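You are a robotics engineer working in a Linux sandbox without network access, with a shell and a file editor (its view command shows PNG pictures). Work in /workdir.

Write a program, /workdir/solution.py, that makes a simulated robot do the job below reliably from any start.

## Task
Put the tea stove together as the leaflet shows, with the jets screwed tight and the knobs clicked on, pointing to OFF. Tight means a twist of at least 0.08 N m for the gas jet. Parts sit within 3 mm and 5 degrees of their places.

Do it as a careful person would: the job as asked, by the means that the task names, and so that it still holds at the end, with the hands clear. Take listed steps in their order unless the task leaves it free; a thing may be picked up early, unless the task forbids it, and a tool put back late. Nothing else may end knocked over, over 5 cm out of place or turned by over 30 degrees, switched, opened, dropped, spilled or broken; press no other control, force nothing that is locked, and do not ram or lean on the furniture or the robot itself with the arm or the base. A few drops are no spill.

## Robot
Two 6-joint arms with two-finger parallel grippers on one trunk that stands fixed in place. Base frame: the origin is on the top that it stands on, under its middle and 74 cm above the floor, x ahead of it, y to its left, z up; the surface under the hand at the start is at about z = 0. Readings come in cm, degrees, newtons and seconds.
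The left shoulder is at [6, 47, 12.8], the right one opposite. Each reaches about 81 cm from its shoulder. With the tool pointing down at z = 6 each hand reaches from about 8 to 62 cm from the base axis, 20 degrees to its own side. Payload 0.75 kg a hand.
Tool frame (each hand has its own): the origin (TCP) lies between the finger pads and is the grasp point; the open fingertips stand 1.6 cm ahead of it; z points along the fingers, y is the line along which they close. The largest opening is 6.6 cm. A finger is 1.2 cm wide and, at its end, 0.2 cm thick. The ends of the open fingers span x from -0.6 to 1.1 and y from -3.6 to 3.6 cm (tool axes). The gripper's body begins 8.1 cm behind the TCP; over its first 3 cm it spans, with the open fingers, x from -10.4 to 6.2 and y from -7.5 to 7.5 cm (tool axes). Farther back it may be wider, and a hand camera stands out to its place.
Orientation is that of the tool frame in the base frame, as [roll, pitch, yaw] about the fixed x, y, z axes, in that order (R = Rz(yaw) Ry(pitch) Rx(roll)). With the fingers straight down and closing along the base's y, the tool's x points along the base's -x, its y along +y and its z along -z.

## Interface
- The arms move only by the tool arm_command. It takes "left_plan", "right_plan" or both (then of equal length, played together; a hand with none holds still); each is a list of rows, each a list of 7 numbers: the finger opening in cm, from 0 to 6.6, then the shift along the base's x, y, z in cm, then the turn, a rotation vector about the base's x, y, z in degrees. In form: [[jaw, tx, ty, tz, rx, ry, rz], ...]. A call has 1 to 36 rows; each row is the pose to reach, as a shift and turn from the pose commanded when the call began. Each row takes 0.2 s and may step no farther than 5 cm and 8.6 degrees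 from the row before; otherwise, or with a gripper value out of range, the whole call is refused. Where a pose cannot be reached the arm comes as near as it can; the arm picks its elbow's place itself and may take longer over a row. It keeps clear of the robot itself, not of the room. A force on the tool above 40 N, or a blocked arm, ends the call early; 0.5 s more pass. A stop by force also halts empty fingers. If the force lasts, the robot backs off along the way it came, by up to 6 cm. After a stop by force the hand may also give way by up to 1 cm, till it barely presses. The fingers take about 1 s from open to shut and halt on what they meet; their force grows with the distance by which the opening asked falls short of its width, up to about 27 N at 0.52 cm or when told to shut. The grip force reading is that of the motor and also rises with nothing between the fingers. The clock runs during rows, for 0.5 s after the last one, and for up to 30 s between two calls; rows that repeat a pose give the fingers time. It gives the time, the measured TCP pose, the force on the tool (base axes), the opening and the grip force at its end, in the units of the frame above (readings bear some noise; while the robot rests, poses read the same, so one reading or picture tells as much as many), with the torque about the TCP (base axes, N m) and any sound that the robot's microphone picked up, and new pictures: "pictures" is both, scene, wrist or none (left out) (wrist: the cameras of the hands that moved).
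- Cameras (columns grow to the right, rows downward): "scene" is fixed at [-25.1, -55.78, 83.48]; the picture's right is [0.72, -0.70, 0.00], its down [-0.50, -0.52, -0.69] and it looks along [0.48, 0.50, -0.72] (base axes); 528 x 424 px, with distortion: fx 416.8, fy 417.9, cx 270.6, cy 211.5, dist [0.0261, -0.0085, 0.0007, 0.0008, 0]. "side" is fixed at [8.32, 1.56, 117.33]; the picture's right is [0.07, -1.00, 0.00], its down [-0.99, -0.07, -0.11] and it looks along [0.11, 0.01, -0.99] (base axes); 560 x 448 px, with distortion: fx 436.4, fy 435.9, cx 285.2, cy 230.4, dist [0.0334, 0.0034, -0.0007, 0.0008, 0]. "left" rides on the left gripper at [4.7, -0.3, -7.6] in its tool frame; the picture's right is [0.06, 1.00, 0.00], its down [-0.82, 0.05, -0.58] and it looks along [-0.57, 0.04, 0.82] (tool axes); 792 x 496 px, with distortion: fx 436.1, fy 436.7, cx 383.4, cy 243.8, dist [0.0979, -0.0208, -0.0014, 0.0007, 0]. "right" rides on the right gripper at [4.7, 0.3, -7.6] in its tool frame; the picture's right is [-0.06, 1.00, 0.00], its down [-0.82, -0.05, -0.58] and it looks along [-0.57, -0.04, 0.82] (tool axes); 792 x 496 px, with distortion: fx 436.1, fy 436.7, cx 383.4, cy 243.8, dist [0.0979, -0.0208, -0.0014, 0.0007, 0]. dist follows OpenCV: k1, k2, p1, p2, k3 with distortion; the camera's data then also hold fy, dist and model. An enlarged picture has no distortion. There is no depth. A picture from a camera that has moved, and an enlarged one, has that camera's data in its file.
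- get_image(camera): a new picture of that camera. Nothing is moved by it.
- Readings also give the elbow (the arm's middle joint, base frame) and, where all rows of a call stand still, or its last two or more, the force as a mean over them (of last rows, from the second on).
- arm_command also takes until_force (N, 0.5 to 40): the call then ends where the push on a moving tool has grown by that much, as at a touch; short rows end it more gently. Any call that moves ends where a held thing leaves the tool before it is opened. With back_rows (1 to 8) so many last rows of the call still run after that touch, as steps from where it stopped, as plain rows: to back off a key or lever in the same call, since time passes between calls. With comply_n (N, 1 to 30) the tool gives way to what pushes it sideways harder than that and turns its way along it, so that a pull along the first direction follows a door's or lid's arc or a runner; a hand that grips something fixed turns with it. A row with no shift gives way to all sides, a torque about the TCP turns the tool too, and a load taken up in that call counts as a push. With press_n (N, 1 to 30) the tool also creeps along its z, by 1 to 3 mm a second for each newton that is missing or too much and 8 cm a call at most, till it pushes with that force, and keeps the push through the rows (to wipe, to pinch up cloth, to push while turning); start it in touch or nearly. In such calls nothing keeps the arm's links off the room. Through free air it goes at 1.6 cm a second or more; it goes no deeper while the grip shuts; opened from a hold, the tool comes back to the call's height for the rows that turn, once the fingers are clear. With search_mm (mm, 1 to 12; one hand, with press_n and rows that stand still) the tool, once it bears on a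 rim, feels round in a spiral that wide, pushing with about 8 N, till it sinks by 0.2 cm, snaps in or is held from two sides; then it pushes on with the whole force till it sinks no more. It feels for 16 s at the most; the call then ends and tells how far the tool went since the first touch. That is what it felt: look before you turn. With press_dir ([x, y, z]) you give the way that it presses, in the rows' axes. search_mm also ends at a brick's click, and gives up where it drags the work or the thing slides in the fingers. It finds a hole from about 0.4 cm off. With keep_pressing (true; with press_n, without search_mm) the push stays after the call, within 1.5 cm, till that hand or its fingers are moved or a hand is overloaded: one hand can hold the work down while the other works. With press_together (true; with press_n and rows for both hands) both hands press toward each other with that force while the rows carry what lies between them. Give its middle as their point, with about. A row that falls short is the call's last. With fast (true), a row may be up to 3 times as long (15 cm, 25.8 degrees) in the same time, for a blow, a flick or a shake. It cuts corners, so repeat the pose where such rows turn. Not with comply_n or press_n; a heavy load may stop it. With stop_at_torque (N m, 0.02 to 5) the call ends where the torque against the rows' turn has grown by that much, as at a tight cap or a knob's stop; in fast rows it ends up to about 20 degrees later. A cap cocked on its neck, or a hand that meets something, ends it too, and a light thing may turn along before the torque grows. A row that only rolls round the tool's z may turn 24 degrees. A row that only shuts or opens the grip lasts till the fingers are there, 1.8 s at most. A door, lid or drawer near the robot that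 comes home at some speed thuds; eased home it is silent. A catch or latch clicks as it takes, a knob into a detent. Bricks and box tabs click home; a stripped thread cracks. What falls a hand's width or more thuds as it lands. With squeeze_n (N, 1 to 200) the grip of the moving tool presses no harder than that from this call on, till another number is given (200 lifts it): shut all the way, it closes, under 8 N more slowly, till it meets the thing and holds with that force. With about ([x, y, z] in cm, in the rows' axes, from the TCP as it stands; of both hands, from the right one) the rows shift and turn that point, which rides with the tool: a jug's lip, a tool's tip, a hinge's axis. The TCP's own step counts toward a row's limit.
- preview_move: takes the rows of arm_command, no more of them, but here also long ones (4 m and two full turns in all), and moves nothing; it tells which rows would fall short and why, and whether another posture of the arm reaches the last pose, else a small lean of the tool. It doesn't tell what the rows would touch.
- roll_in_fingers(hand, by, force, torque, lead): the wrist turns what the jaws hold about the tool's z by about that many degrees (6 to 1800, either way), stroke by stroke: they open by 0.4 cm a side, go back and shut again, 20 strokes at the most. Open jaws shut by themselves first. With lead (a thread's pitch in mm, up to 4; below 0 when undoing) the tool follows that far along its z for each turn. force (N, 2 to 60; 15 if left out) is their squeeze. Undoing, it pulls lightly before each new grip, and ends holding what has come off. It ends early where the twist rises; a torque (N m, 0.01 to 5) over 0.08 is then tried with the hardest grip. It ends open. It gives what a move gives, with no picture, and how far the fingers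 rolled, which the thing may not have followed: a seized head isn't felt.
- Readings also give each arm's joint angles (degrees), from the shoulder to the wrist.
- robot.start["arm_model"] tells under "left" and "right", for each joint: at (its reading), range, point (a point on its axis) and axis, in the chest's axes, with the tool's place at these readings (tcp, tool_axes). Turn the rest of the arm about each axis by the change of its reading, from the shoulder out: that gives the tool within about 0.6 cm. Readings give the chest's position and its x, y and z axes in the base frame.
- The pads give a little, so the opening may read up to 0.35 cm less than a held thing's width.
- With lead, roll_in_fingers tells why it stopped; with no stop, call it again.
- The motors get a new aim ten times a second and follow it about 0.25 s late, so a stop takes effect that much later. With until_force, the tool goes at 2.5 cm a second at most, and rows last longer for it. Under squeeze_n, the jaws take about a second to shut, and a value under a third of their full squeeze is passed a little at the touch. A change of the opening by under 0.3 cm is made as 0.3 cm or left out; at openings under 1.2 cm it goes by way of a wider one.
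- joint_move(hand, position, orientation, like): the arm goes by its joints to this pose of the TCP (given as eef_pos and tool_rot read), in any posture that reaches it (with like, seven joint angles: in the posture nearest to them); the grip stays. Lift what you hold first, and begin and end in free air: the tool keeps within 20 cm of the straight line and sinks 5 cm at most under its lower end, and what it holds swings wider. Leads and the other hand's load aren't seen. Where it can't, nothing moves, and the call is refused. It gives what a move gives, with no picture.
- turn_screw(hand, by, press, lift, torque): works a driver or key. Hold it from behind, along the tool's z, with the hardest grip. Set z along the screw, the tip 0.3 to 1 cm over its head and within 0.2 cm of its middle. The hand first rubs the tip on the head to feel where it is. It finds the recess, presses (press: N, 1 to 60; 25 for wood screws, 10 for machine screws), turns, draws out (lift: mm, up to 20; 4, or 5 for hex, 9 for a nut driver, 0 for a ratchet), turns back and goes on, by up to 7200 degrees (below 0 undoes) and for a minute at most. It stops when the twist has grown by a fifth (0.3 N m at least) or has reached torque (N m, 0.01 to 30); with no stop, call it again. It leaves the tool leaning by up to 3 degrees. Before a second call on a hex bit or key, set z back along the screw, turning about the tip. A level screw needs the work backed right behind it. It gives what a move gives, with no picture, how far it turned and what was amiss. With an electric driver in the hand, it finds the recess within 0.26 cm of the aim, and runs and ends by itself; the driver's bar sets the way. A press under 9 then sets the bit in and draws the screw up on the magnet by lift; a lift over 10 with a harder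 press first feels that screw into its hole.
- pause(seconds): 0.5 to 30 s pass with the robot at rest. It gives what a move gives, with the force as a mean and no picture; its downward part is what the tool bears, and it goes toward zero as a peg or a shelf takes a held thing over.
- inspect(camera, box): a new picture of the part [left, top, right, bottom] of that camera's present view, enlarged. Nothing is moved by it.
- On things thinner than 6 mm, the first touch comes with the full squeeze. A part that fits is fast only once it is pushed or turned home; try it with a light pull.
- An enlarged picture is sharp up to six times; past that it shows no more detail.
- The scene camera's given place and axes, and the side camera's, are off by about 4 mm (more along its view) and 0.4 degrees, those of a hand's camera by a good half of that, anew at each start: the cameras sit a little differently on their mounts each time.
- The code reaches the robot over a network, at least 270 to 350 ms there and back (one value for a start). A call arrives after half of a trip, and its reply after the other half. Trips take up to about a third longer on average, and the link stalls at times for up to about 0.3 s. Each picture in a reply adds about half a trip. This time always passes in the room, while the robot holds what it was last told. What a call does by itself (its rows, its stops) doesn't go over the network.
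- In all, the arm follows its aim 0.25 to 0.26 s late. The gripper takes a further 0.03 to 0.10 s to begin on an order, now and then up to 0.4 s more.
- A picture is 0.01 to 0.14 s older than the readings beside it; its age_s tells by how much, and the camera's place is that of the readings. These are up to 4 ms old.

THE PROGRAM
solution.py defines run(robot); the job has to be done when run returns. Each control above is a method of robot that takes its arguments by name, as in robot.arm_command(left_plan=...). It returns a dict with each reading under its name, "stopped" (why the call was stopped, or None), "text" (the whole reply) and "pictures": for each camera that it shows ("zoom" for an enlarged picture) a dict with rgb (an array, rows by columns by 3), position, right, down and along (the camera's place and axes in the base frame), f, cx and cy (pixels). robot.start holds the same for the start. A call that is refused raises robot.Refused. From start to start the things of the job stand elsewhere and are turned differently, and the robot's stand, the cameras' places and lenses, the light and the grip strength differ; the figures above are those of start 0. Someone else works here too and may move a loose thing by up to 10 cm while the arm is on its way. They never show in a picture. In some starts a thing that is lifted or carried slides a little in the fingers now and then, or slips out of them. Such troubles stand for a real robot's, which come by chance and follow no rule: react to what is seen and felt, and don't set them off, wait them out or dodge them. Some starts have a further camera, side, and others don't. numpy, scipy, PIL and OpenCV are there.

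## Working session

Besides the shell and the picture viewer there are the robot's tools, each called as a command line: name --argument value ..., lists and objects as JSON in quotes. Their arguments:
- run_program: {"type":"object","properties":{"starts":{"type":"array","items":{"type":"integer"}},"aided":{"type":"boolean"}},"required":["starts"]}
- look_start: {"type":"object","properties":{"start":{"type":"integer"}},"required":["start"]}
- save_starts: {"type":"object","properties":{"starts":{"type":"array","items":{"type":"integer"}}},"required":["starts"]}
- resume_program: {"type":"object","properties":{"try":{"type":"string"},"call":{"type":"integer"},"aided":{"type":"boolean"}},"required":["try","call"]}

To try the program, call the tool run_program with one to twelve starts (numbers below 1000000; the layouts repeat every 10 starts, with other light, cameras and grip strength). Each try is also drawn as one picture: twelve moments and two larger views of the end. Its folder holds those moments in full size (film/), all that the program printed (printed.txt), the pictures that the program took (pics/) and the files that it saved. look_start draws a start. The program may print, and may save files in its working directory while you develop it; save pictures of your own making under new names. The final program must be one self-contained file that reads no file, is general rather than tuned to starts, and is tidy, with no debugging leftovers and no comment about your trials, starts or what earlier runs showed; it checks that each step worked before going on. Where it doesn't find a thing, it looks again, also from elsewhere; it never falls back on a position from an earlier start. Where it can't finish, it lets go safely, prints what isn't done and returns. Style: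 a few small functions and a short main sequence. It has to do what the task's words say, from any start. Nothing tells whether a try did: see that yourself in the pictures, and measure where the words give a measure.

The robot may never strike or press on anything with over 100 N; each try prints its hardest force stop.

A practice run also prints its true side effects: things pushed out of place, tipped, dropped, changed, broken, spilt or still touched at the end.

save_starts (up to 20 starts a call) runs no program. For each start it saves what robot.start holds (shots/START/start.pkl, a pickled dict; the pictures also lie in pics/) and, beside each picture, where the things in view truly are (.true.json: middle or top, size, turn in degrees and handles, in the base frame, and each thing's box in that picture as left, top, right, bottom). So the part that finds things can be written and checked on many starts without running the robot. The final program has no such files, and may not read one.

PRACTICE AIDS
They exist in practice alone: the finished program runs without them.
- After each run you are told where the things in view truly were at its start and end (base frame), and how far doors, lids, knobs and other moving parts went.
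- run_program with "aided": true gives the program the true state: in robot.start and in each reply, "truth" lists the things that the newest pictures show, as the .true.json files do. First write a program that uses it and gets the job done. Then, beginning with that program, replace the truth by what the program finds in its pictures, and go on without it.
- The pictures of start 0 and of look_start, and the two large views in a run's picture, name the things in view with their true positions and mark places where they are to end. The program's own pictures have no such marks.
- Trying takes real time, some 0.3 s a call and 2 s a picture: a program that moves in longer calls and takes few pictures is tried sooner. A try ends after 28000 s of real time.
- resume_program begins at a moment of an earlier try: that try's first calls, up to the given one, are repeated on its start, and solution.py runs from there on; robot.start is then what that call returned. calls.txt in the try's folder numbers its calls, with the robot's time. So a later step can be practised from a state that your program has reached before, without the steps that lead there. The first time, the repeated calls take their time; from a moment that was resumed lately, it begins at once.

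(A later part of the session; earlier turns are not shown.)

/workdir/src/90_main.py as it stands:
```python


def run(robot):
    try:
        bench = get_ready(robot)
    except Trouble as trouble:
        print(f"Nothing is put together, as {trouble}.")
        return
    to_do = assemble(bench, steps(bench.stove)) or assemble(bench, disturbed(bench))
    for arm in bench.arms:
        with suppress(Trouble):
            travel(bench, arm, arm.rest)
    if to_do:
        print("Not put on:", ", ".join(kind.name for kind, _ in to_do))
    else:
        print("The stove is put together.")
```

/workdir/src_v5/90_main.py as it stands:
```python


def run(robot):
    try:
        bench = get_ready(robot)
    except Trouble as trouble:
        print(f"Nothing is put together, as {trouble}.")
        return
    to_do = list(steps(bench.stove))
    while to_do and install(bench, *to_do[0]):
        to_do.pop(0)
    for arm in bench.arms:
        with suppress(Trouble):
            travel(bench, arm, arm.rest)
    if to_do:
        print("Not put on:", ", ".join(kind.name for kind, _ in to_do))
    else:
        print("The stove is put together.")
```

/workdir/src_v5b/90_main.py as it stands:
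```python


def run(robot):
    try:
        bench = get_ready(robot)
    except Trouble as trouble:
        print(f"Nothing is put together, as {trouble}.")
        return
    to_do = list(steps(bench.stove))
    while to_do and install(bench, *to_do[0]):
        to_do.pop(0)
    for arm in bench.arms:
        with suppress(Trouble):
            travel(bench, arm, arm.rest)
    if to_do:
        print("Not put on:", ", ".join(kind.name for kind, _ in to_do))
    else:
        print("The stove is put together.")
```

View /tmp/m.png

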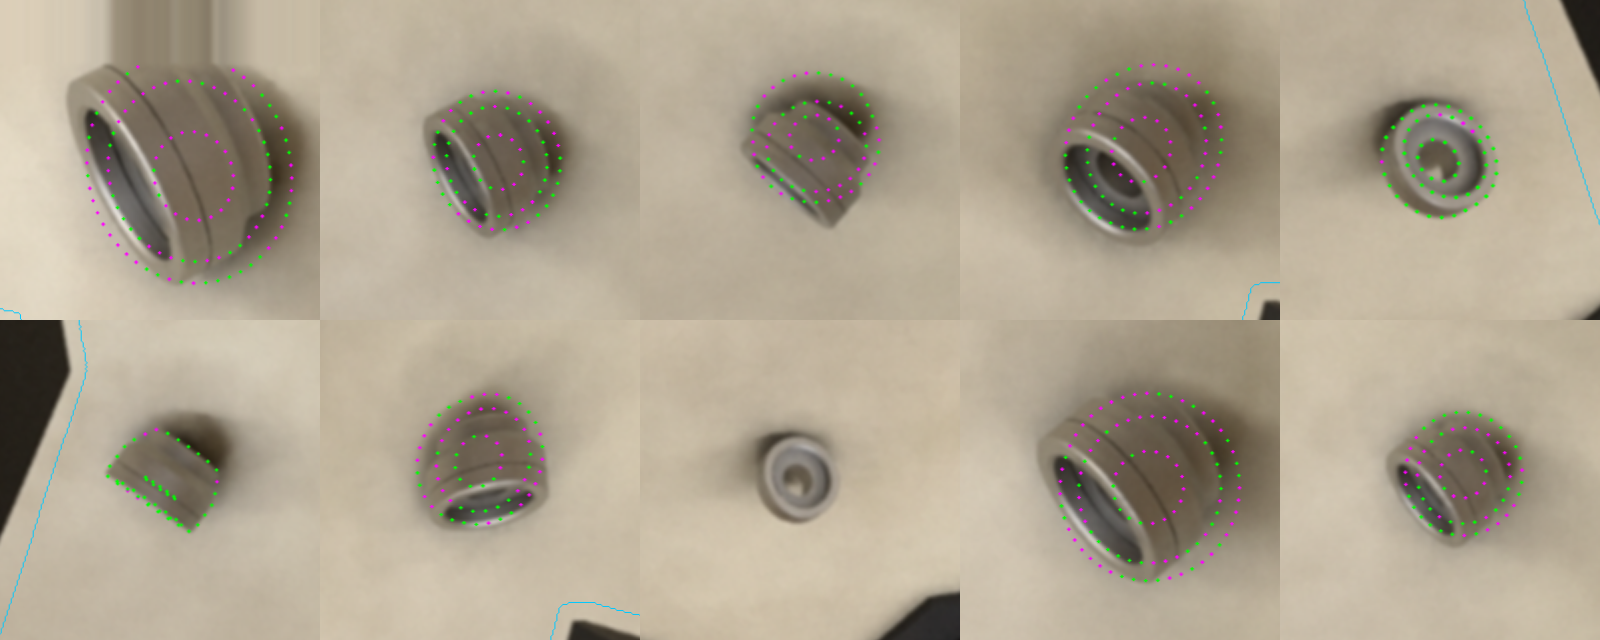

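```bash
cd /workdir; wc -l src/*; cat build.sh; cat dev/hooks1.py; cat dev/last.py
```

```text
   97 src/10_geometry.py
  170 src/20_shapes.py
  313 src/30_vision.py
  263 src/40_arm.py
   29 src/50_calib.py
  168 src/60_bench.py
  273 src/70_skills.py
   58 src/80_steps.py
   16 src/90_main.py
 1387 total
#!/bin/bash
# usage: build.sh [dev files...]
cd /workdir; cat src/[1-8]*.py > /tmp/lib.py; cp /tmp/lib.py dev/lib.py
if [ $# -eq 0 ]; then cat /tmp/lib.py src/90_main.py > solution.py; else cat /tmp/lib.py "$@" > solution.py; fi
python3 -m py_compile solution.py


import pickle, glob, os, time
np.set_printoptions(precision=2, suppress=True, linewidth=220)
NOTES = [0]; STEPLOG = []; NOW = [0]
def draw(view, items):
    im = np.clip(view.rgb[:, :, ::-1], 0, 255).astype(np.uint8).copy()
    for c in cv2.findContours(view.hidden, cv2.RETR_LIST, cv2.CHAIN_APPROX_SIMPLE)[0]:
        cv2.polylines(im, [c], True, (255, 200, 0), 1)
    for shape, frame in items:
        rim, px, n, con, _ = view.edge_points(shape, frame)
        if not len(rim): continue
        e, w = view.nearest_edges(px, n, con, 2)
        for p, ee, ww in zip(px, e, w):
            cv2.circle(im, (int(p[0] * 16), int(p[1] * 16)), 20, (0, 255, 0) if ww > .4 and norm(ee - p) < 1.5 else (255, 0, 255), -1, cv2.LINE_AA, 4)
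    return im
def NOTE(tag, *args):
    out = []
    if args and isinstance(args[0], View):
        NOTES[0] += 1
        cv2.imwrite('n%03d_%s.jpg' % (NOTES[0], tag.replace(' ', '_')), draw(args[0], args[1])); out.append('#%d' % NOTES[0]); args = args[2:]
    for a in args:
        out.append('q%.2f n%d s%.2f' % (a.quality, a.count, getattr(a, 'share', 0)) if isinstance(a, Fit) else '%.2f' % a if isinstance(a, float) else str(a))
    print('%6.1f' % NOW[0], tag, *out, file=LOGFILE, flush=True)
LOGFILE = open('notes.txt', 'w')
_read = Arm.read
def read(self, reply):
    _read(self, reply); NOW[0] = reply['time_s']
    extra = {k: v for k, v in reply.items() if k not in ('text', 'pictures', 'truth', 'arm_model') and not k.startswith(('left', 'right', 'chest', 'time')) and v is not None and k != 'stops so far'}
    if extra: NOTE('reply', str(extra.get('stopped') or extra)[:150])
    if len(STEPLOG) % 100 == 99: pickle.dump(STEPLOG, open('steps.pkl', 'wb'))
    STEPLOG.append(dict(t=reply['time_s'], arm=self.name, tool=self.tool, force=self.force, opening=self.opening, joints=self.joints, aim=getattr(self, 'aim', None), camera=self.camera, errors=self.errors,
                        pics={k: {q: v for q, v in p.items() if q != 'rgb'} for k, p in reply['pictures'].items()}, truth=reply.get('truth') if reply['pictures'] else None, text=reply['text']))
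Arm.read = read
_advance = Arm.advance
def advance(self, goal, *a, **k):
    n = len(STEPLOG); left = _advance(self, goal, *a, **k)
    way = a[0] if a else DOWN
    NOTE('  adv', gap(self.tool, goal), ' '.join('%.2f:%.0f' % (gap(s['tool'], goal)[:3] @ way, -s['force'] @ way) for s in STEPLOG[n:]))
    return left
Arm.advance = advance
_note = Bench.note
def note(self, view):
    before = list(self.loose); t = time.process_time(); _note(self, view)
    new = [p for p in self.loose if p not in before]
    NOTE('seen', view, [(p.kind.shape, p.pose) for p in new], '%.1fs' % (time.process_time() - t), '; '.join('%s %.1f,%.1f,%.1f t%.0f q%.2f' % (p.kind.name, *p.middle, tilt_of(p.pose), p.quality) for p in new))
Bench.note = note
def save_state(bench, k):
    arms = [{a: v for a, v in arm.__dict__.items() if a not in ('robot', 'reply', 'held')} for arm in bench.arms]
    parts = lambda ps: [(p.kind.name, p.pose, p.quality) for p in ps]
    pickle.dump(dict(arms=arms, stove=bench.stove, loose=parts(bench.loose), seated=parts(bench.seated), k=k, t=NOW[0]), open('state_%.1f.pkl' % NOW[0], 'wb'))
    NOTE('STATE', k)
def load_state(robot, path):
    D = pickle.load(open(path, 'rb')); arms = []
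    for d in D['arms']:
        arm = Arm.__new__(Arm); arm.__dict__.update(d); arm.robot = robot; arm.held = None
        arm.shoulder = moved(pose(arm.errors[12:15], arm.errors[15:]), arm.points[1])
        if robot is not None: arm.read(robot.start)
        arms.append(arm)
    bench = Bench(arms, D['stove']); kinds = {k.name: k for k in KINDS}
    bench.loose, bench.seated = ([Part(kinds[n], p, q) for n, p, q in D[w]] for w in ('loose', 'seated'))
    bench.loose = [p for p in bench.loose if p.quality > .6]
    return bench, D['k']
def find_state(robot):
    now = robot.start['time_s']; best = []
    for f in glob.glob('/workdir/runs/*/state_*.pkl'):
        if abs(float(os.path.basename(f)[6:-4]) - now) < 60:
            D = pickle.load(open(f, 'rb'))
            best.append((round(sum(abs(np.array(robot.start[d['name'] + '_joint angles'])[Arm.JOINTS] - d['joints']).sum() for d in D['arms']) / 3), abs(D['t'] - now), f))
    print('state', min(best)); return min(best)[2]
def run(robot):
    t0 = time.time()
    try:
        if robot.start['time_s'] > 1:
            bench, first = load_state(robot, find_state(robot))
        else:
            bench, first = get_ready(robot), 0
        for k, (kind, seat) in list(enumerate(steps(bench.stove)))[first:LAST]:
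            save_state(bench, k)
            if not install(bench, kind, seat):
                print('TROUBLE', k, kind.name); NOTE('TROUBLE', k, kind.name); break
        else: save_state(bench, LAST); print('ALL DONE', assemble(bench, disturbed(bench)))
        for arm in bench.arms: travel(bench, arm, arm.rest)
    except Trouble as e:
        print('TROUBLE', e); NOTE('TROUBLE', e)
    finally:
        print('real %.0fs, cpu %.0fs, sim %.0fs, calls %d' % (time.time() - t0, time.process_time(), NOW[0], len(STEPLOG)))
        pickle.dump(STEPLOG, open('steps.pkl', 'wb'))
LAST = 13
_ready = get_ready
def get_ready(robot):
    robot.start['pictures'].pop('side', None)
    return _ready(robot)
```

```bash
cd /workdir; cat src/10_geometry.py src/20_shapes.py
```

```text
"""Put the tea stove together, step by step as its leaflet shows.

Everything is located by fitting the outlines of simple 3-D shapes to the edges in pictures.
Each arm first learns its true kinematics by looking at the stove. Each part is then picked up,
measured in the fingers, steered to its seat under the hand camera, and checked there.
Lengths are in cm and angles in degrees; a pose is a 4 x 4 matrix in the base frame.
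"""
import copy
import itertools
from contextlib import suppress
from dataclasses import dataclass

import cv2
import numpy as np
from numpy.linalg import inv, norm
from scipy.optimize import least_squares
from scipy.spatial.transform import Rotation


class Trouble(Exception):
    """A step did not work."""


# ---------------------------------------------------------------- geometry

DOWN = np.array([0, 0, -1.0])


def pose(shift=(0, 0, 0), turn=(0, 0, 0)):
    """The pose with this position and rotation vector."""
    result = np.eye(4)
    result[:3, :3] = cv2.Rodrigues(np.radians(np.array(turn, float)))[0]
    result[:3, 3] = shift
    return result


def flat(x, y, z=0.0, yaw=0.0):
    return pose((x, y, z), (0, 0, yaw))


def moved(frame, points):
    return np.asarray(points) @ frame[:3, :3].T + frame[:3, 3]


def turn_of(frame):
    return Rotation.from_matrix(frame[:3, :3]).as_rotvec(degrees=True)


def gap(start, goal):
    """Shift and turn, in base axes, that lead from one pose to another."""
    return np.r_[goal[:3, 3] - start[:3, 3], turn_of(goal @ inv(start))]


def shifted(frame, step):
    """The pose after a shift and a turn about its own origin, both in base axes."""
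    result = pose(turn=step[3:] if len(step) > 3 else (0, 0, 0)) @ frame
    result[:3, 3] = frame[:3, 3] + step[:3]
    return result


def raised(frame, height):
    return pose((0, 0, height)) @ frame


def apart(first, second):
    """The level distance between two poses."""
    return norm(first[:2, 3] - second[:2, 3])


def heading(vector):
    return np.degrees(np.arctan2(vector[1], vector[0]))


def tilt_of(frame):
    return np.degrees(np.arccos(np.clip(frame[2, 2], -1, 1)))


def wrapped(angle, period=360):
    return (angle + period / 2) % period - period / 2


def hand_pose(place, yaw, lean=0.0):
    """Fingers down, with the camera looking towards yaw; lean swings the fingers that way too."""
    return flat(*place, yaw) @ pose(turn=(0, 180 - lean, 0))


def box(xs, ys, zs):
    return np.array(list(itertools.product(xs, ys, zs)), float)


def lathe(*profile, at=(0, 0), sides=48):
    """Points of a solid of revolution, from (radius, height) pairs."""
    a = np.linspace(0, 2 * np.pi, sides, endpoint=False)
    return np.vstack([np.c_[at[0] + r * np.cos(a), at[1] + r * np.sin(a), np.full(sides, z)]
                      for r, z in profile])


# ---------------------------------------------------------------- shapes
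# A shape is a list of convex pieces (points, contrast, solid). Contrast names what the inside
# has more of than the outside. Solid pieces merge into one outline; the others are markings,
# which face down if they lie at the foot, and else up.

CONTRASTS = {"dark": (-.33, -.33, -.33), "light": (.33, .33, .33), "red": (1, -1, 0),
             "brass": (.5, .5, -1), "any": (0, 0, 0)}
TOP, PLATE = 5.0, 5.52  # heights of the stove's top and of its drip plates
BURNERS = {"large": (2.4, 8.5), "small": (2.4, -8.5)}
SPINDLES = {"large": (-7.6, 14), "small": (-7.6, -14)}
FINGERTIP = 1.68


def stove_shape():
    pieces = [(box((-10.04, 10.04), (-17.06, 17.06), (TOP - .22, TOP - .03)), "any", False)]
    for size, side in (("large", 1), ("small", -1)):
        burner, spindle = BURNERS[size], SPINDLES[size]
        pieces += [
            (lathe((6.12, TOP), (6.12, TOP + .2), (5.83, PLATE), at=burner), "dark", False),
            (lathe((2.35, PLATE + .51), at=burner), "light", False),
            (lathe((.29, PLATE), (.29, PLATE + .6), (.17, PLATE + .8), at=burner, sides=16), "brass", False),
            (lathe((.28, TOP), (.28, TOP + 1.1), (.18, TOP + 1.2), at=spindle, sides=16), "brass", False),
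            (box((-5.5, -4.5), (12.8 * side, 15.2 * side), [TOP + .02]), "red", False),
            (box((-8.7, -7.3), (5 * side, 10 * side), [TOP + .02]), "light", False)]
    return pieces


def support_shape():
    ring = lathe((6.25, 0), (6.25, .8), (7, 0), (7, .8)).reshape(4, 48, 3)
    pieces = [np.roll(ring, -k, axis=1)[:, :3].reshape(-1, 3) for k in range(0, 48, 2)]
    for turn in range(0, 360, 90):
        pieces += [moved(flat(0, 0, 0, turn), box(xs, (-.36, .36), (low, 6.58)))
                   for xs, low in (((6.33, 6.97), .1), ((3.33, 6.9), 5.3))]
    return [(points, "dark", True) for points in pieces]


def fingers(opening):
    """The shape of the fingers in the tool's frame."""
    y = opening / 2 - .05
    hull = np.vstack([box((-.15, .9), (y, y + .25), [1.7]), box((-2.7, 2.3), (y + .3, y + 2.7), [-4.5])])
    slide = box((-2, 2.3), (y + 2, y + 4.3), (-4.2, -6))
    return [(points * (1, side, 1), "dark", True) for points in (hull, slide) for side in (1, -1)]


def hand_points(opening):
    """Points over the fingers and the camera's line of sight, and over the rail, camera and housings."""
    hull, _, slide, _ = (points for points, _, _ in fingers(opening))
    finger = np.vstack([*np.linspace(*np.split(hull, 2), 6), slide[::2]])
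    body = [box((-2, 2), np.linspace(-7.7, 7.7, 9), [-7.1]), box([5.2], (-1, 1), [-7.2]), box([6.3], (-1, 1), [-8.4]),
            box((-10.4, -8), (-2.3, 0, 2.3), [-9.5]), box([-11.5], (-2.3, 2.3), (-12, -14)),
            box((-4, 4), (-3, 3), (-12, -16, -21))]
    return np.vstack([finger, finger * (1, -1, 1), np.linspace((1.5, 0, -2.5), (4, 0, -6.5), 4)]), np.vstack(body)


def lowest(shape, frame):
    return min(moved(frame, points)[:, 2].min() for points, _, _ in shape)


STOVE = stove_shape()
STOVE_BODY = [(box((-10.9, 10.1), (-17.1, 17.1), (0, TOP + .3)), "any", True)]


# ---------------------------------------------------------------- parts

@dataclass(eq=False)
class Kind:
    """A kind of part, in a frame with its origin at the foot and z up."""
    name: str
    shape: list
    bulk: list     # upright cylinders (x, y, top, radius) that contain it
    cue: tuple     # to spot it: a map, its ring there, a ring round that, and the height at which it shows
    turns: int     # how often it looks the same in a full turn
    width: float   # between the fingers
    entry: float   # how deep it goes into its seat
    seating: list  # tool poses in which it can be put into its seat
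    carrying: list  # further tool poses, for moving it about the table
    tipped: tuple = ()  # for a round part: how it rests on its side, on its head, and maybe aslant

    @property
    def points(self):
        return np.vstack([points for points, _, solid in self.shape if solid])

    @property
    def hull(self):
        """Points all round its bulk."""
        return np.vstack([(0, 0, 0)] + [lathe((r, 0), (r, top), at=(x, y), sides=int(3 * r + 4)) for x, y, top, r in self.bulk])

    def span(self, hold):
        """How wide it is between the fingers; a lying jet can be taken by its ends too."""
        return self.points[:, 2].max() if abs(hold[2, 1]) > .7 else self.width

    def opening(self, hold=np.eye(4)):
        return min(self.span(hold) + 1.5, 6.6)

    @property
    def spins(self):
        return np.array([flat(0, 0, 0, 360 * k / self.turns) for k in range(self.turns)])


@dataclass(eq=False)
class Part:
    kind: Kind
    pose: np.ndarray
    quality: float = 1.0

    @property
    def middle(self):
        points = self.kind.points
        return moved(self.pose, (points.min(axis=0) + points.max(axis=0)) / 2)


def grasps(point, depth, leans, yaws=(0,), ahead=.3):
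    """Tool poses with a point between the pads, depth behind the fingertips."""
    return [hand_pose(point, yaw, lean) @ pose((-ahead, 0, depth - FINGERTIP + .005 * -abs(lean)))
            for lean in leans for yaw in yaws]


def tipped(radius, top):
    return pose((-top / 2, 0, radius), (0, 90, 0)), pose((0, 0, top), (0, 180, 0))


def round_kind(name, shape, radius, top, cue, entry, hold, depth):
    """A round part. Only one with markings shows which way up it is, and can be righted if it falls over."""
    rests = () if all(solid for _, _, solid in shape) else tipped(radius, top)
    on_head = [inv(rest) @ tool for rest in rests[1:] for tool in grasps((0, 0, max(top - hold, .9)), .55, (48, -42))]
    return Kind(name, shape, [(0, 0, top, radius)], cue, 24, 2 * radius, entry, grasps((0, 0, hold), depth, (0, 12, 24)),
                grasps((0, 0, hold), depth, (-42, -20, 35, 48)) + on_head, rests)


def rings(*profile):
    return [(lathe(ring), "any", False) for ring in profile]


def crown_kind(size, r, depth):
    shape = [(lathe((1.56, 0), (1.68, .12), (1.68, .8)), "brass", True),
             (lathe((r - .08, .8), (r, .88), (r, 1.9), (r - .1, 2)), "brass", True), *rings((1.31, 2), (1.18, 0), (1.58, 0))]
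    return round_kind(size + " flame crown", shape, r, 2, ("brass", 1.3, r, r + 1, r + 2, 1.6), .8, 1.35, depth)


def cap_kind(size, r):
    shape = [(lathe((1, 0), (1.14, .6), sides=16), "dark", True), (lathe((r, .6), (r, 1.5), (r - .45, 1.8)), "dark", True)]
    return round_kind(size + " burner cap", shape, r, 1.8, ("dark", 0, r - .2, r + 1, r + 2, 1.1), .6, 1.1, .5)


JET = Kind("gas jet", [(lathe((.73, 0), (.8, .07), (.8, 2), (.37, 2.31), sides=24), "brass", True)],
           [(0, 0, 2.3, 1)], ("brass", 0, .8, 1.9, 2.7, .8), 24, 1.6, .75,
           grasps((0, 0, 1.55), .95, (0, 2.5, 4.5, 6.5), ahead=.1),
           grasps((0, 0, 1.25), .6, (48, -42))
           + [inv(tipped(.8, 2.3)[0]) @ tool for tool in grasps((0, 0, .8), .5, (0, 25), range(0, 360, 90))],
           tipped(.8, 2.3))
CUP = round_kind("mixer cup", [(lathe((1.64, 0), (1.79, .15), (2.35, 1.3), (2.35, 2.9), (2.27, 3)), "any", True),
                               *rings((1.86, 2.95), (.95, 2.13), (1.68, 0), (1.14, 0))],
                 2.35, 3, ("edges", .6, 2.4, 3.8, 4.8, 2.3), .5, 2, .9)
CUP.tipped += (pose((-1.35, 0, 1.54), (0, 64, 0)),)
CROWNS = {"large": crown_kind("large", 2.92, .8), "small": crown_kind("small", 2.22, .55)}
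CAPS = {"large": cap_kind("large", 2.8), "small": cap_kind("small", 2.15)}
SUPPORT = Kind("pan support", support_shape(),
               [(0, 0, .8, 7)] + [(r * x, r * y, 6.6, .6) for r in (3.8, 5.1, 6.4) for x, y in ((1, 0), (0, 1), (-1, 0), (0, -1))],
               ("dark", 6.3, 6.9, 7.7, 8.7, .4), 4, .72, .5,
               grasps((-4.6, 0, 5.9), 1, (0, 15, 28)), grasps((-4.6, 0, 5.9), 1, [-15]))
KNOB = Kind("gas knob", [(lathe((1.67, 0), (1.67, 1.2)), "red", True), (box((-1.62, 1.62), (-.57, .57), (1.2, 2.58)), "red", True),
                         (box((.41, 1.64), (-.16, .16), [2.61]), "light", False)],
            [(0, 0, 2.6, 1.7)], ("red", 0, 1.5, 2.6, 3.4, 1.2), 1, 1.18, 1.2,
            grasps((0, 0, 1.9), .62, [0], (0, 180)), grasps((0, 0, 1.9), .5, (-20, 20, 35, 46), (0, 180)))
PAN = Kind("spill pan", [(box((0, 9.05), (-3.29, 3.29), (0, 1.8)), "any", True), (box((-.31, 0), (-4, 4), (0, 2.6)), "any", True),
                         (box((-2.73, -.31), (-.55, .55), (.3, 2.5)), "dark", True)],
           [(x, y, 2.6, 1.9) for x in (1, 4.5, 7.7) for y in (-2.2, 2.2)] + [(-1.5, 0, 2.6, 1.3)],
           ("dark", 0, .7, 2.2, 3, 1.6), 1, 1.1, 9.05,
           grasps((-1.7, 0, 1.5), .8, (15, 25)), grasps((-1.7, 0, 1.5), .8, (0, -15), (0, 180)))
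KINDS = [SUPPORT, *CAPS.values(), *CROWNS.values(), KNOB, JET, PAN, CUP]
```

```bash
cd /workdir; cat src/30_vision.py
```

```text
# ---------------------------------------------------------------- pictures

NARROW, WIDE = (5, 3, 2, 2), (14, 9, 5, 3, 2)  # how far a fit looks for edges, in pixels, round by round


class View:
    """A picture with its camera, and a mask of what is hidden behind other things."""

    def __init__(self, picture, camera=None):
        self.rgb = cv2.GaussianBlur(picture["rgb"].astype(np.float32), (0, 0), .8)
        self.camera = given_camera(picture) if camera is None else camera
        self.focal = np.array([picture["f"], picture.get("fy", picture["f"])])
        self.centre = np.array([picture["cx"], picture["cy"]])
        self.lens = picture.get("dist", np.zeros(5))
        self.hidden = np.zeros(self.rgb.shape[:2], np.uint8)
        self.fields = {}

    def rays(self, points):
        local = moved(inv(self.camera), points)
        return local[..., :2] / np.maximum(local[..., 2:], .5)

    def pixels(self, points):
        x, y = np.moveaxis(self.rays(points), -1, 0)
        k1, k2, p1, p2, _ = self.lens
        r2 = np.minimum(x * x + y * y, 2)
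        gain = 1 + r2 * (k1 + k2 * r2)
        bend = np.stack([2 * p1 * x * y + p2 * (r2 + 2 * x * x), p1 * (r2 + 2 * y * y) + 2 * p2 * x * y], -1)
        return (np.stack([x * gain, y * gain], -1) + np.clip(bend, -.02, .02)) * self.focal + self.centre

    def covered(self, pixels, mask):
        """Which pixels lie in the mask or outside the picture."""
        u, v = np.moveaxis(np.rint(pixels).astype(int), -1, 0)
        rows, columns = mask.shape
        outside = (u < 3) | (v < 3) | (u > columns - 4) | (v > rows - 4)
        return outside | (mask[np.clip(v, 0, rows - 1), np.clip(u, 0, columns - 1)] > 0)

    def outline(self, points, spacing):
        """Evenly spaced points round the outline of a convex piece, and the outline's direction."""
        rays = self.rays(points).astype(np.float32)
        order = cv2.convexHull(rays, returnPoints=False)[:, 0]
        after = np.roll(order, -1)
        lengths = norm(rays[after] - rays[order], axis=1) * self.focal[0] + 1e-9
        ends = np.cumsum(lengths)
        count = int(np.clip(ends[-1] / spacing, 10, 500))
        marks = (np.arange(count) + .5) / count * ends[-1]
        k = np.searchsorted(ends, marks)
        sides = points[after[k]] - points[order[k]]
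        return points[after[k]] - sides * ((ends[k] - marks) / lengths[k])[:, None], sides

    def paint(self, mask, points, margin=0):
        rays = self.rays(points).astype(np.float32)
        hull = points[cv2.convexHull(rays, returnPoints=False)[:, 0]]
        dense = np.linspace(hull, np.roll(hull, -1, 0), 1 if len(points) > 30 else 12, False, axis=1)
        polygon = np.rint(np.clip(self.pixels(dense.reshape(-1, 3)), -2e4, 2e4)).astype(np.int32)
        cv2.fillPoly(mask, [polygon], 1)
        if margin:
            cv2.polylines(mask, [polygon], True, 1, 2 * margin)

    def without(self, things, margin=4):
        """A copy of the view in which these (shape, pose) pairs hide what lies behind them."""
        view = copy.copy(self)
        view.hidden, view.fields = self.hidden.copy(), {}
        for shape, frame in things:
            for points, _, solid in shape:
                if solid and moved(inv(self.camera) @ frame, points)[:, 2].max() > 1:
                    view.paint(view.hidden, moved(frame, points), margin)
        return view

    def edge_points(self, shape, frame, spacing=6):
        """Where a shape's edges should show: points, pixels, outward normals, contrasts, and the share in sight."""
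        body, eye = np.zeros_like(self.hidden), moved(inv(frame), self.camera[:3, 3])
        found = []
        for points, contrast, solid in shape:
            if not solid and (eye[2] > points[0, 2]) != (points[0, 2] > 0):
                continue
            points = moved(frame, points)
            if solid:
                self.paint(body, points)
            rim, sides = self.outline(points, spacing)
            found.append(np.c_[rim, sides, np.tile([*CONTRASTS[contrast], solid], (len(rim), 1))])
        rim, sides, contrasts, solid = np.split(np.vstack(found), [3, 6, 9], axis=1)
        pixels = self.pixels(rim)
        along = self.pixels(rim + 1e-3 * sides) - pixels
        normals = along[:, ::-1] * (1, -1) / (norm(along, axis=1, keepdims=True) + 1e-12)
        inner = (solid[:, 0] > 0) & ~self.covered(pixels + 2.5 * normals, 1 - body)
        keep = ~inner & ~self.covered(pixels, self.hidden) & (moved(inv(self.camera), rim)[:, 2] > 1)
        return rim[keep], pixels[keep], normals[keep], contrasts[keep], keep.sum() / max(1, (~inner).sum())

    def sample(self, pixels):
        return cv2.remap(self.rgb, pixels.astype(np.float32), None, cv2.INTER_LINEAR,
                         borderMode=cv2.BORDER_REPLICATE)

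    def nearest_edges(self, pixels, normals, contrasts, reach):
        """For each edge point, the best fitting edge along its normal, and a weight for it."""
        steps = np.arange(-reach - 1.5, reach + 1.6, .5)
        lines = pixels[:, None] + normals[:, None] * steps[:, None]
        sideways = 1.5 * normals[:, None, ::-1] * (1, -1)
        profile = (self.sample(lines - sideways) + self.sample(lines) + self.sample(lines + sideways)) / 3
        drop = profile[:, :-4] - profile[:, 4:]
        strength = np.where(contrasts.any(axis=1)[:, None], np.einsum("nsc,nc->ns", drop, contrasts),
                            norm(drop, axis=2) / 1.7)
        before, here, after, steps = strength[:, :-2], strength[:, 1:-1], strength[:, 2:], steps[3:-3]
        score = ((here >= before) & (here > after)) * np.sqrt(np.maximum(here, 0)) * np.exp(-.5 * (steps / reach) ** 2)
        best = np.arange(len(pixels)), score.argmax(axis=1)
        curve = np.minimum((before - 2 * here + after)[best], -1e-6)
        offsets = steps[best[1]] + .25 * np.clip((before - after)[best] / curve, -1, 1)
        return pixels + normals * offsets[:, None], np.clip((here[best] - 2) / 5, 0, 1) * (score[best] > 0)

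    def slopes(self, contrast, reach):
        """The directions in which a contrast grows, as near unit vectors at edges, with a border of reach."""
        if (contrast, reach) not in self.fields:
            blur = np.clip(reach / 25, 1.2, 2.5)
            smooth = cv2.GaussianBlur(self.rgb @ np.float32(contrast if any(contrast) else CONTRASTS["light"]), (0, 0), blur)
            field = np.dstack([cv2.Scharr(smooth, -1, 1, 0), cv2.Scharr(smooth, -1, 0, 1)]) / 32
            field[cv2.dilate(self.hidden, np.ones((7, 7))) > 0] = 0
            field /= norm(field, axis=2, keepdims=True) + 3 / blur
            self.fields[contrast, reach] = np.pad(field, ((reach, reach), (reach, reach), (0, 0)))
        return self.fields[contrast, reach]

    def on_level(self, points, height):
        """Where the rays from the camera through these points meet a level plane."""
        eye = self.camera[:3, 3]
        return eye + (points - eye) * (height - eye[2]) / (points[..., 2:] - eye[2])

    def from_above(self, middle, reach, cell):
        """The square of a level plane round middle, redrawn as a view from far above."""
        steps = np.arange(-reach, reach + cell / 2, cell)
        grid = np.dstack([*np.meshgrid(steps, -steps), np.zeros((len(steps),) * 2)]) + middle
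        pixels = self.pixels(grid)
        picture = {"rgb": self.sample(pixels), "f": 1e3 / cell, "cx": reach / cell, "cy": reach / cell}
        view = View(picture, pose(np.add(middle, (0, 0, 1e3)), (180, 0, 0)))
        view.hidden[self.covered(pixels, self.hidden) | ((grid - self.camera[:3, 3]) @ self.camera[:3, 2] < 1)] = 1
        return view, grid


def given_camera(picture):
    axes = np.array([picture["right"], picture["down"], picture["along"]]).T
    return pose(picture["position"], Rotation.from_matrix(axes).as_rotvec(degrees=True))


class Fit:
    """The pose near a guess at which a shape's outline lies on the edges in a view.

    spread says how far it may shift and turn, in the axes of pivot (by default its own);
    reaches say how far to look for edges, in pixels, round by round.
    share tells how much of the outline is in sight, count how many points that makes, quality
    how much of that lies on edges; weight is the inverse covariance.
    """

    def __init__(self, view, shape, guess, spread, reaches=(12, 8, 5, 3, 2), pivot=None):
        pivot = guess if pivot is None else pivot
        prior = np.diag(1 / np.maximum(spread, 1e-4) ** 2)
        self.pose, self.quality, self.closeness, self.count, self.weight = guess, 0.0, 0.0, 0, prior
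        change = np.zeros(6)

        def placed(values):
            return pivot @ pose(values[:3], values[3:]) @ inv(pivot) @ guess

        def misses(values):
            return ((view.pixels(moved(placed(values), rim)) - edges) * normals).sum(axis=1)

        for reach in reaches:
            rim, pixels, normals, contrasts, self.share = view.edge_points(shape, self.pose)
            if len(rim) < 6:
                self.quality, self.closeness, self.count = 0.0, 0.0, 0
                return
            rim = moved(inv(self.pose), rim)
            edges, trust = view.nearest_edges(pixels, normals, contrasts, reach)
            miss = misses(change)
            slope = np.array([misses(change + 1e-3 * axis) - miss for axis in np.eye(6)]).T * 1e3
            for scale in np.maximum(np.array([.7, .4, .3, .2, .2]) * reach, .8):
                weights = trust / (1 + (miss / scale) ** 2) ** 2 / scale ** 2
                self.weight = slope.T @ (slope * weights[:, None]) + prior
                step = -np.linalg.solve(self.weight, slope.T @ (weights * miss) + prior @ change)
                change, miss = change + step, miss + slope @ step
            self.pose, self.count = placed(change), len(miss)
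            self.quality = float(np.mean(trust * (abs(miss) < 1.5)))
            self.closeness = float(np.mean(trust / (1 + miss ** 2)))


def closest(fits):
    return max(fits, key=lambda fit: fit.closeness)


def slid(view, shape, guess, reach):
    """How well the guess can be laid on the edges by a shift of up to reach pixels, and the pose then."""
    _, pixels, normals, contrasts, _ = view.edge_points(shape, guess, 5 if reach < 30 else 9)
    size = 2 * reach + 1
    score = np.zeros((size, size), np.float32)
    for contrast in np.unique(contrasts, axis=0):
        field = view.slopes(tuple(contrast), reach)
        these = (contrasts == contrast).all(axis=1)
        for (u, v), normal in zip(np.rint(pixels[these]).astype(int), normals[these].astype(np.float32)):
            match = -field[v:v + size, u:u + size] @ normal
            match = np.maximum(match, 0) if contrast.any() else abs(match)
            score += match * match * match
    if not score.any():
        return 0, guess
    down, right = np.array(np.unravel_index(score.argmax(), score.shape)) - reach
    depth = (guess[:3, 3] - view.camera[:3, 3]) @ view.camera[:3, 2]
    shift = view.camera[:3, :2] @ (np.array([right, down]) / view.focal * depth)
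    return score.max() / (len(pixels) + 5), shifted(guess, shift)


def find_stove(view):
    """The best fit of the stove in a view."""
    above, _ = view.from_above((38, 0, TOP + .3), 45, .25)
    fits = []
    for yaw in sorted(range(-24, 25, 4), key=abs):
        guess = slid(above, STOVE, flat(38, 0, 0, yaw), 100)[1]
        fits.append(Fit(view, STOVE, guess, (2, 2, .5, .4, .4, 4), (6, 4, 3, 2, 2)))
        if fits[-1].quality > .7:
            break
    return max(fits, key=lambda fit: fit.quality * min(fit.count, 100))


def cue_maps(above):
    """For a view of the table from above: how red, brassy, dark and rich in edges each spot is."""
    seen = above.hidden == 0
    red, green, blue = np.moveaxis(above.rgb + 10, 2, 0)
    bright = (red + green + blue) / 3
    coarse = np.where(seen, bright, np.percentile(bright[seen], 60))[::4, ::4]
    table = cv2.resize(cv2.medianBlur(np.clip(coarse, 0, 255).astype(np.uint8), 21), bright.shape).astype(np.float32)
    redness, yellowness = (red - green) / (red + green), (green - blue) / (green + blue)
    maps = {"red": (redness - np.median(redness[seen]) - .1 - np.maximum(yellowness - .25, 0)) / .15,
            "brass": (yellowness - np.median(yellowness[seen]) - .1) / .15,
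            "dark": (.65 - bright / table) / .2,
            "edges": (abs(cv2.Laplacian(np.log(bright), -1)) - .005) / .03}
    maps = {name: np.clip(values, 0, 1).astype(np.float32) for name, values in maps.items()}
    maps["dark"] *= 1 - np.maximum(maps["red"], maps["brass"])
    return maps


def ring_mean(values, seen, inner, outer, cell):
    """The mean of a map over the seen part of a ring round each cell, and the share that is seen."""
    n = int(outer / cell) + 1
    radius = np.hypot(*np.mgrid[-n:n + 1, -n:n + 1]) * cell
    kernel = ((radius >= inner) & (radius <= outer)).astype(np.float32)
    share = cv2.filter2D(seen.astype(np.float32), -1, kernel / kernel.sum())
    return cv2.filter2D(values * seen, -1, kernel / kernel.sum()) / np.maximum(share, 1e-3), share


def fit_resting(view, kind, guess, reaches, level=0):
    """Fit a part that rests on a level surface, from a guess that may lie above or below it."""
    middle = Part(kind, guess).middle
    guess = shifted(guess, view.on_level(middle, middle[2] - lowest(kind.shape, guess) + level) - middle)
    return Fit(view, kind.shape, guess, (1, 1, .15, .3, .3, 10), reaches, flat(*Part(kind, guess).middle))


def both_ways(kind, frame):
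    """The pose; for a lying jet, which looks much the same end for end, also the reversed one."""
    return [frame, frame @ kind.tipped[1]] if kind is JET and tilt_of(frame) > 45 else [frame]


def shows_hole(view, end):
    """Whether this end of a jet has the wide hole for the stud."""
    steps = np.arange(-.15, .16, .05)
    circles = box(steps, steps, [0])[:, None] + lathe((.28, 0), (.48, 0), sides=24)
    inside, outside = np.split(np.log(view.sample(view.pixels(moved(end, circles))) + 10), 2, axis=1)
    return np.percentile(abs(inside - outside).max(axis=2), 30, axis=1).max() > .45


def fit_again(view, part):
    """Fit a part near where it was last seen."""
    kind, level = part.kind, lowest(part.kind.shape, part.pose)
    guesses = [slid(view, kind.shape, guess, 45)[1] for guess in both_ways(kind, part.pose)]
    fits = [closest(fit_resting(view, kind, guess, reaches, level * (level > 1)) for reaches in (NARROW, WIDE))
            for guess in guesses]
    eye = moved(inv(fits[0].pose), view.camera[:3, 3])
    if len(fits) == 2 and abs(eye[2]) > .7 * norm(eye):  # seen end on, the outline does not tell which way it lies
        tip_near = eye[2] > 0
        return fits[int(shows_hole(view, fits[0].pose @ flat(0, 0, 2.3 * tip_near)) == tip_near)]
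    return closest(fits)


def fit_spotted(view, kind, spot, level, may_tip):
    """Fit a part on a level surface, near the spot where its cue showed, however it is turned."""
    def best_of(rests, reach):
        reach = int(view.focal[0] / norm(view.camera[:3, 3] - spot) * reach) + 1
        ranked = sorted((slid(view, kind.shape, flat(*spot[:2], level) @ rest, reach) for rest in rests), key=lambda pair: -pair[0])
        return closest(fit_resting(view, kind, guess, NARROW, level) for _, frame in ranked[:3] for guess in both_ways(kind, frame))

    sideways = [flat(0, 0, 0, yaw) @ rest for rest in kind.tipped[::2] for yaw in range(0, 180 if kind is JET else 360, 15)]
    upright = [flat(0, 0, 0, yaw) @ flat(1.5 * (kind is PAN), 0) for yaw in range(0, 360 // kind.turns, 6 if kind in (PAN, SUPPORT) else 15)]
    if kind is JET:
        return best_of(upright + sideways, .8)
    fits = [best_of(upright, .8)]
    if may_tip and kind.tipped and fits[0].quality < .85:
        fits += [best_of(sideways, 1.6), best_of(kind.tipped[1:2], 1.2)]
    return max(fits, key=lambda fit: max(fit.quality + .1, .78) if fit is fits[0] else fit.quality)


def spot_parts(view, kinds, level, upset):
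    """The parts of these kinds that rest on a level surface in plain sight; those of upset kinds may have fallen over."""
    ahead = view.camera[:3, 3] + 20 * view.camera[:3, 2]
    above, grid = view.from_above((*ahead[:2], level + 1.2), 34, .2)
    if not kinds or (above.hidden == 0).sum() < 500:
        return []
    maps, found = cue_maps(above), []
    for kind in kinds:
        name, *rings, height = kind.cue
        seen = above.without([(part.kind.shape, part.pose) for part in found if part.quality > .85]).hidden == 0
        inside, share = ring_mean(maps[name], seen, *rings[:2], .2)
        score = (inside - ring_mean(maps[name], seen, *rings[2:], .2)[0]) * (share > .55)
        for _ in range(4):
            peak = np.unravel_index(score.argmax(), score.shape)
            if score[peak] < .25:
                break
            score[norm(grid - grid[peak], axis=2) < 2.2] = 0
            fit = fit_spotted(view, kind, view.on_level(grid[peak], level + height), level, kind in upset)
            if fit.quality > .66 and fit.share > .6 and abs(lowest(kind.shape, fit.pose) - level) < .5:
                found.append(Part(kind, fit.pose, fit.quality * fit.share ** .5))
    return found
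```

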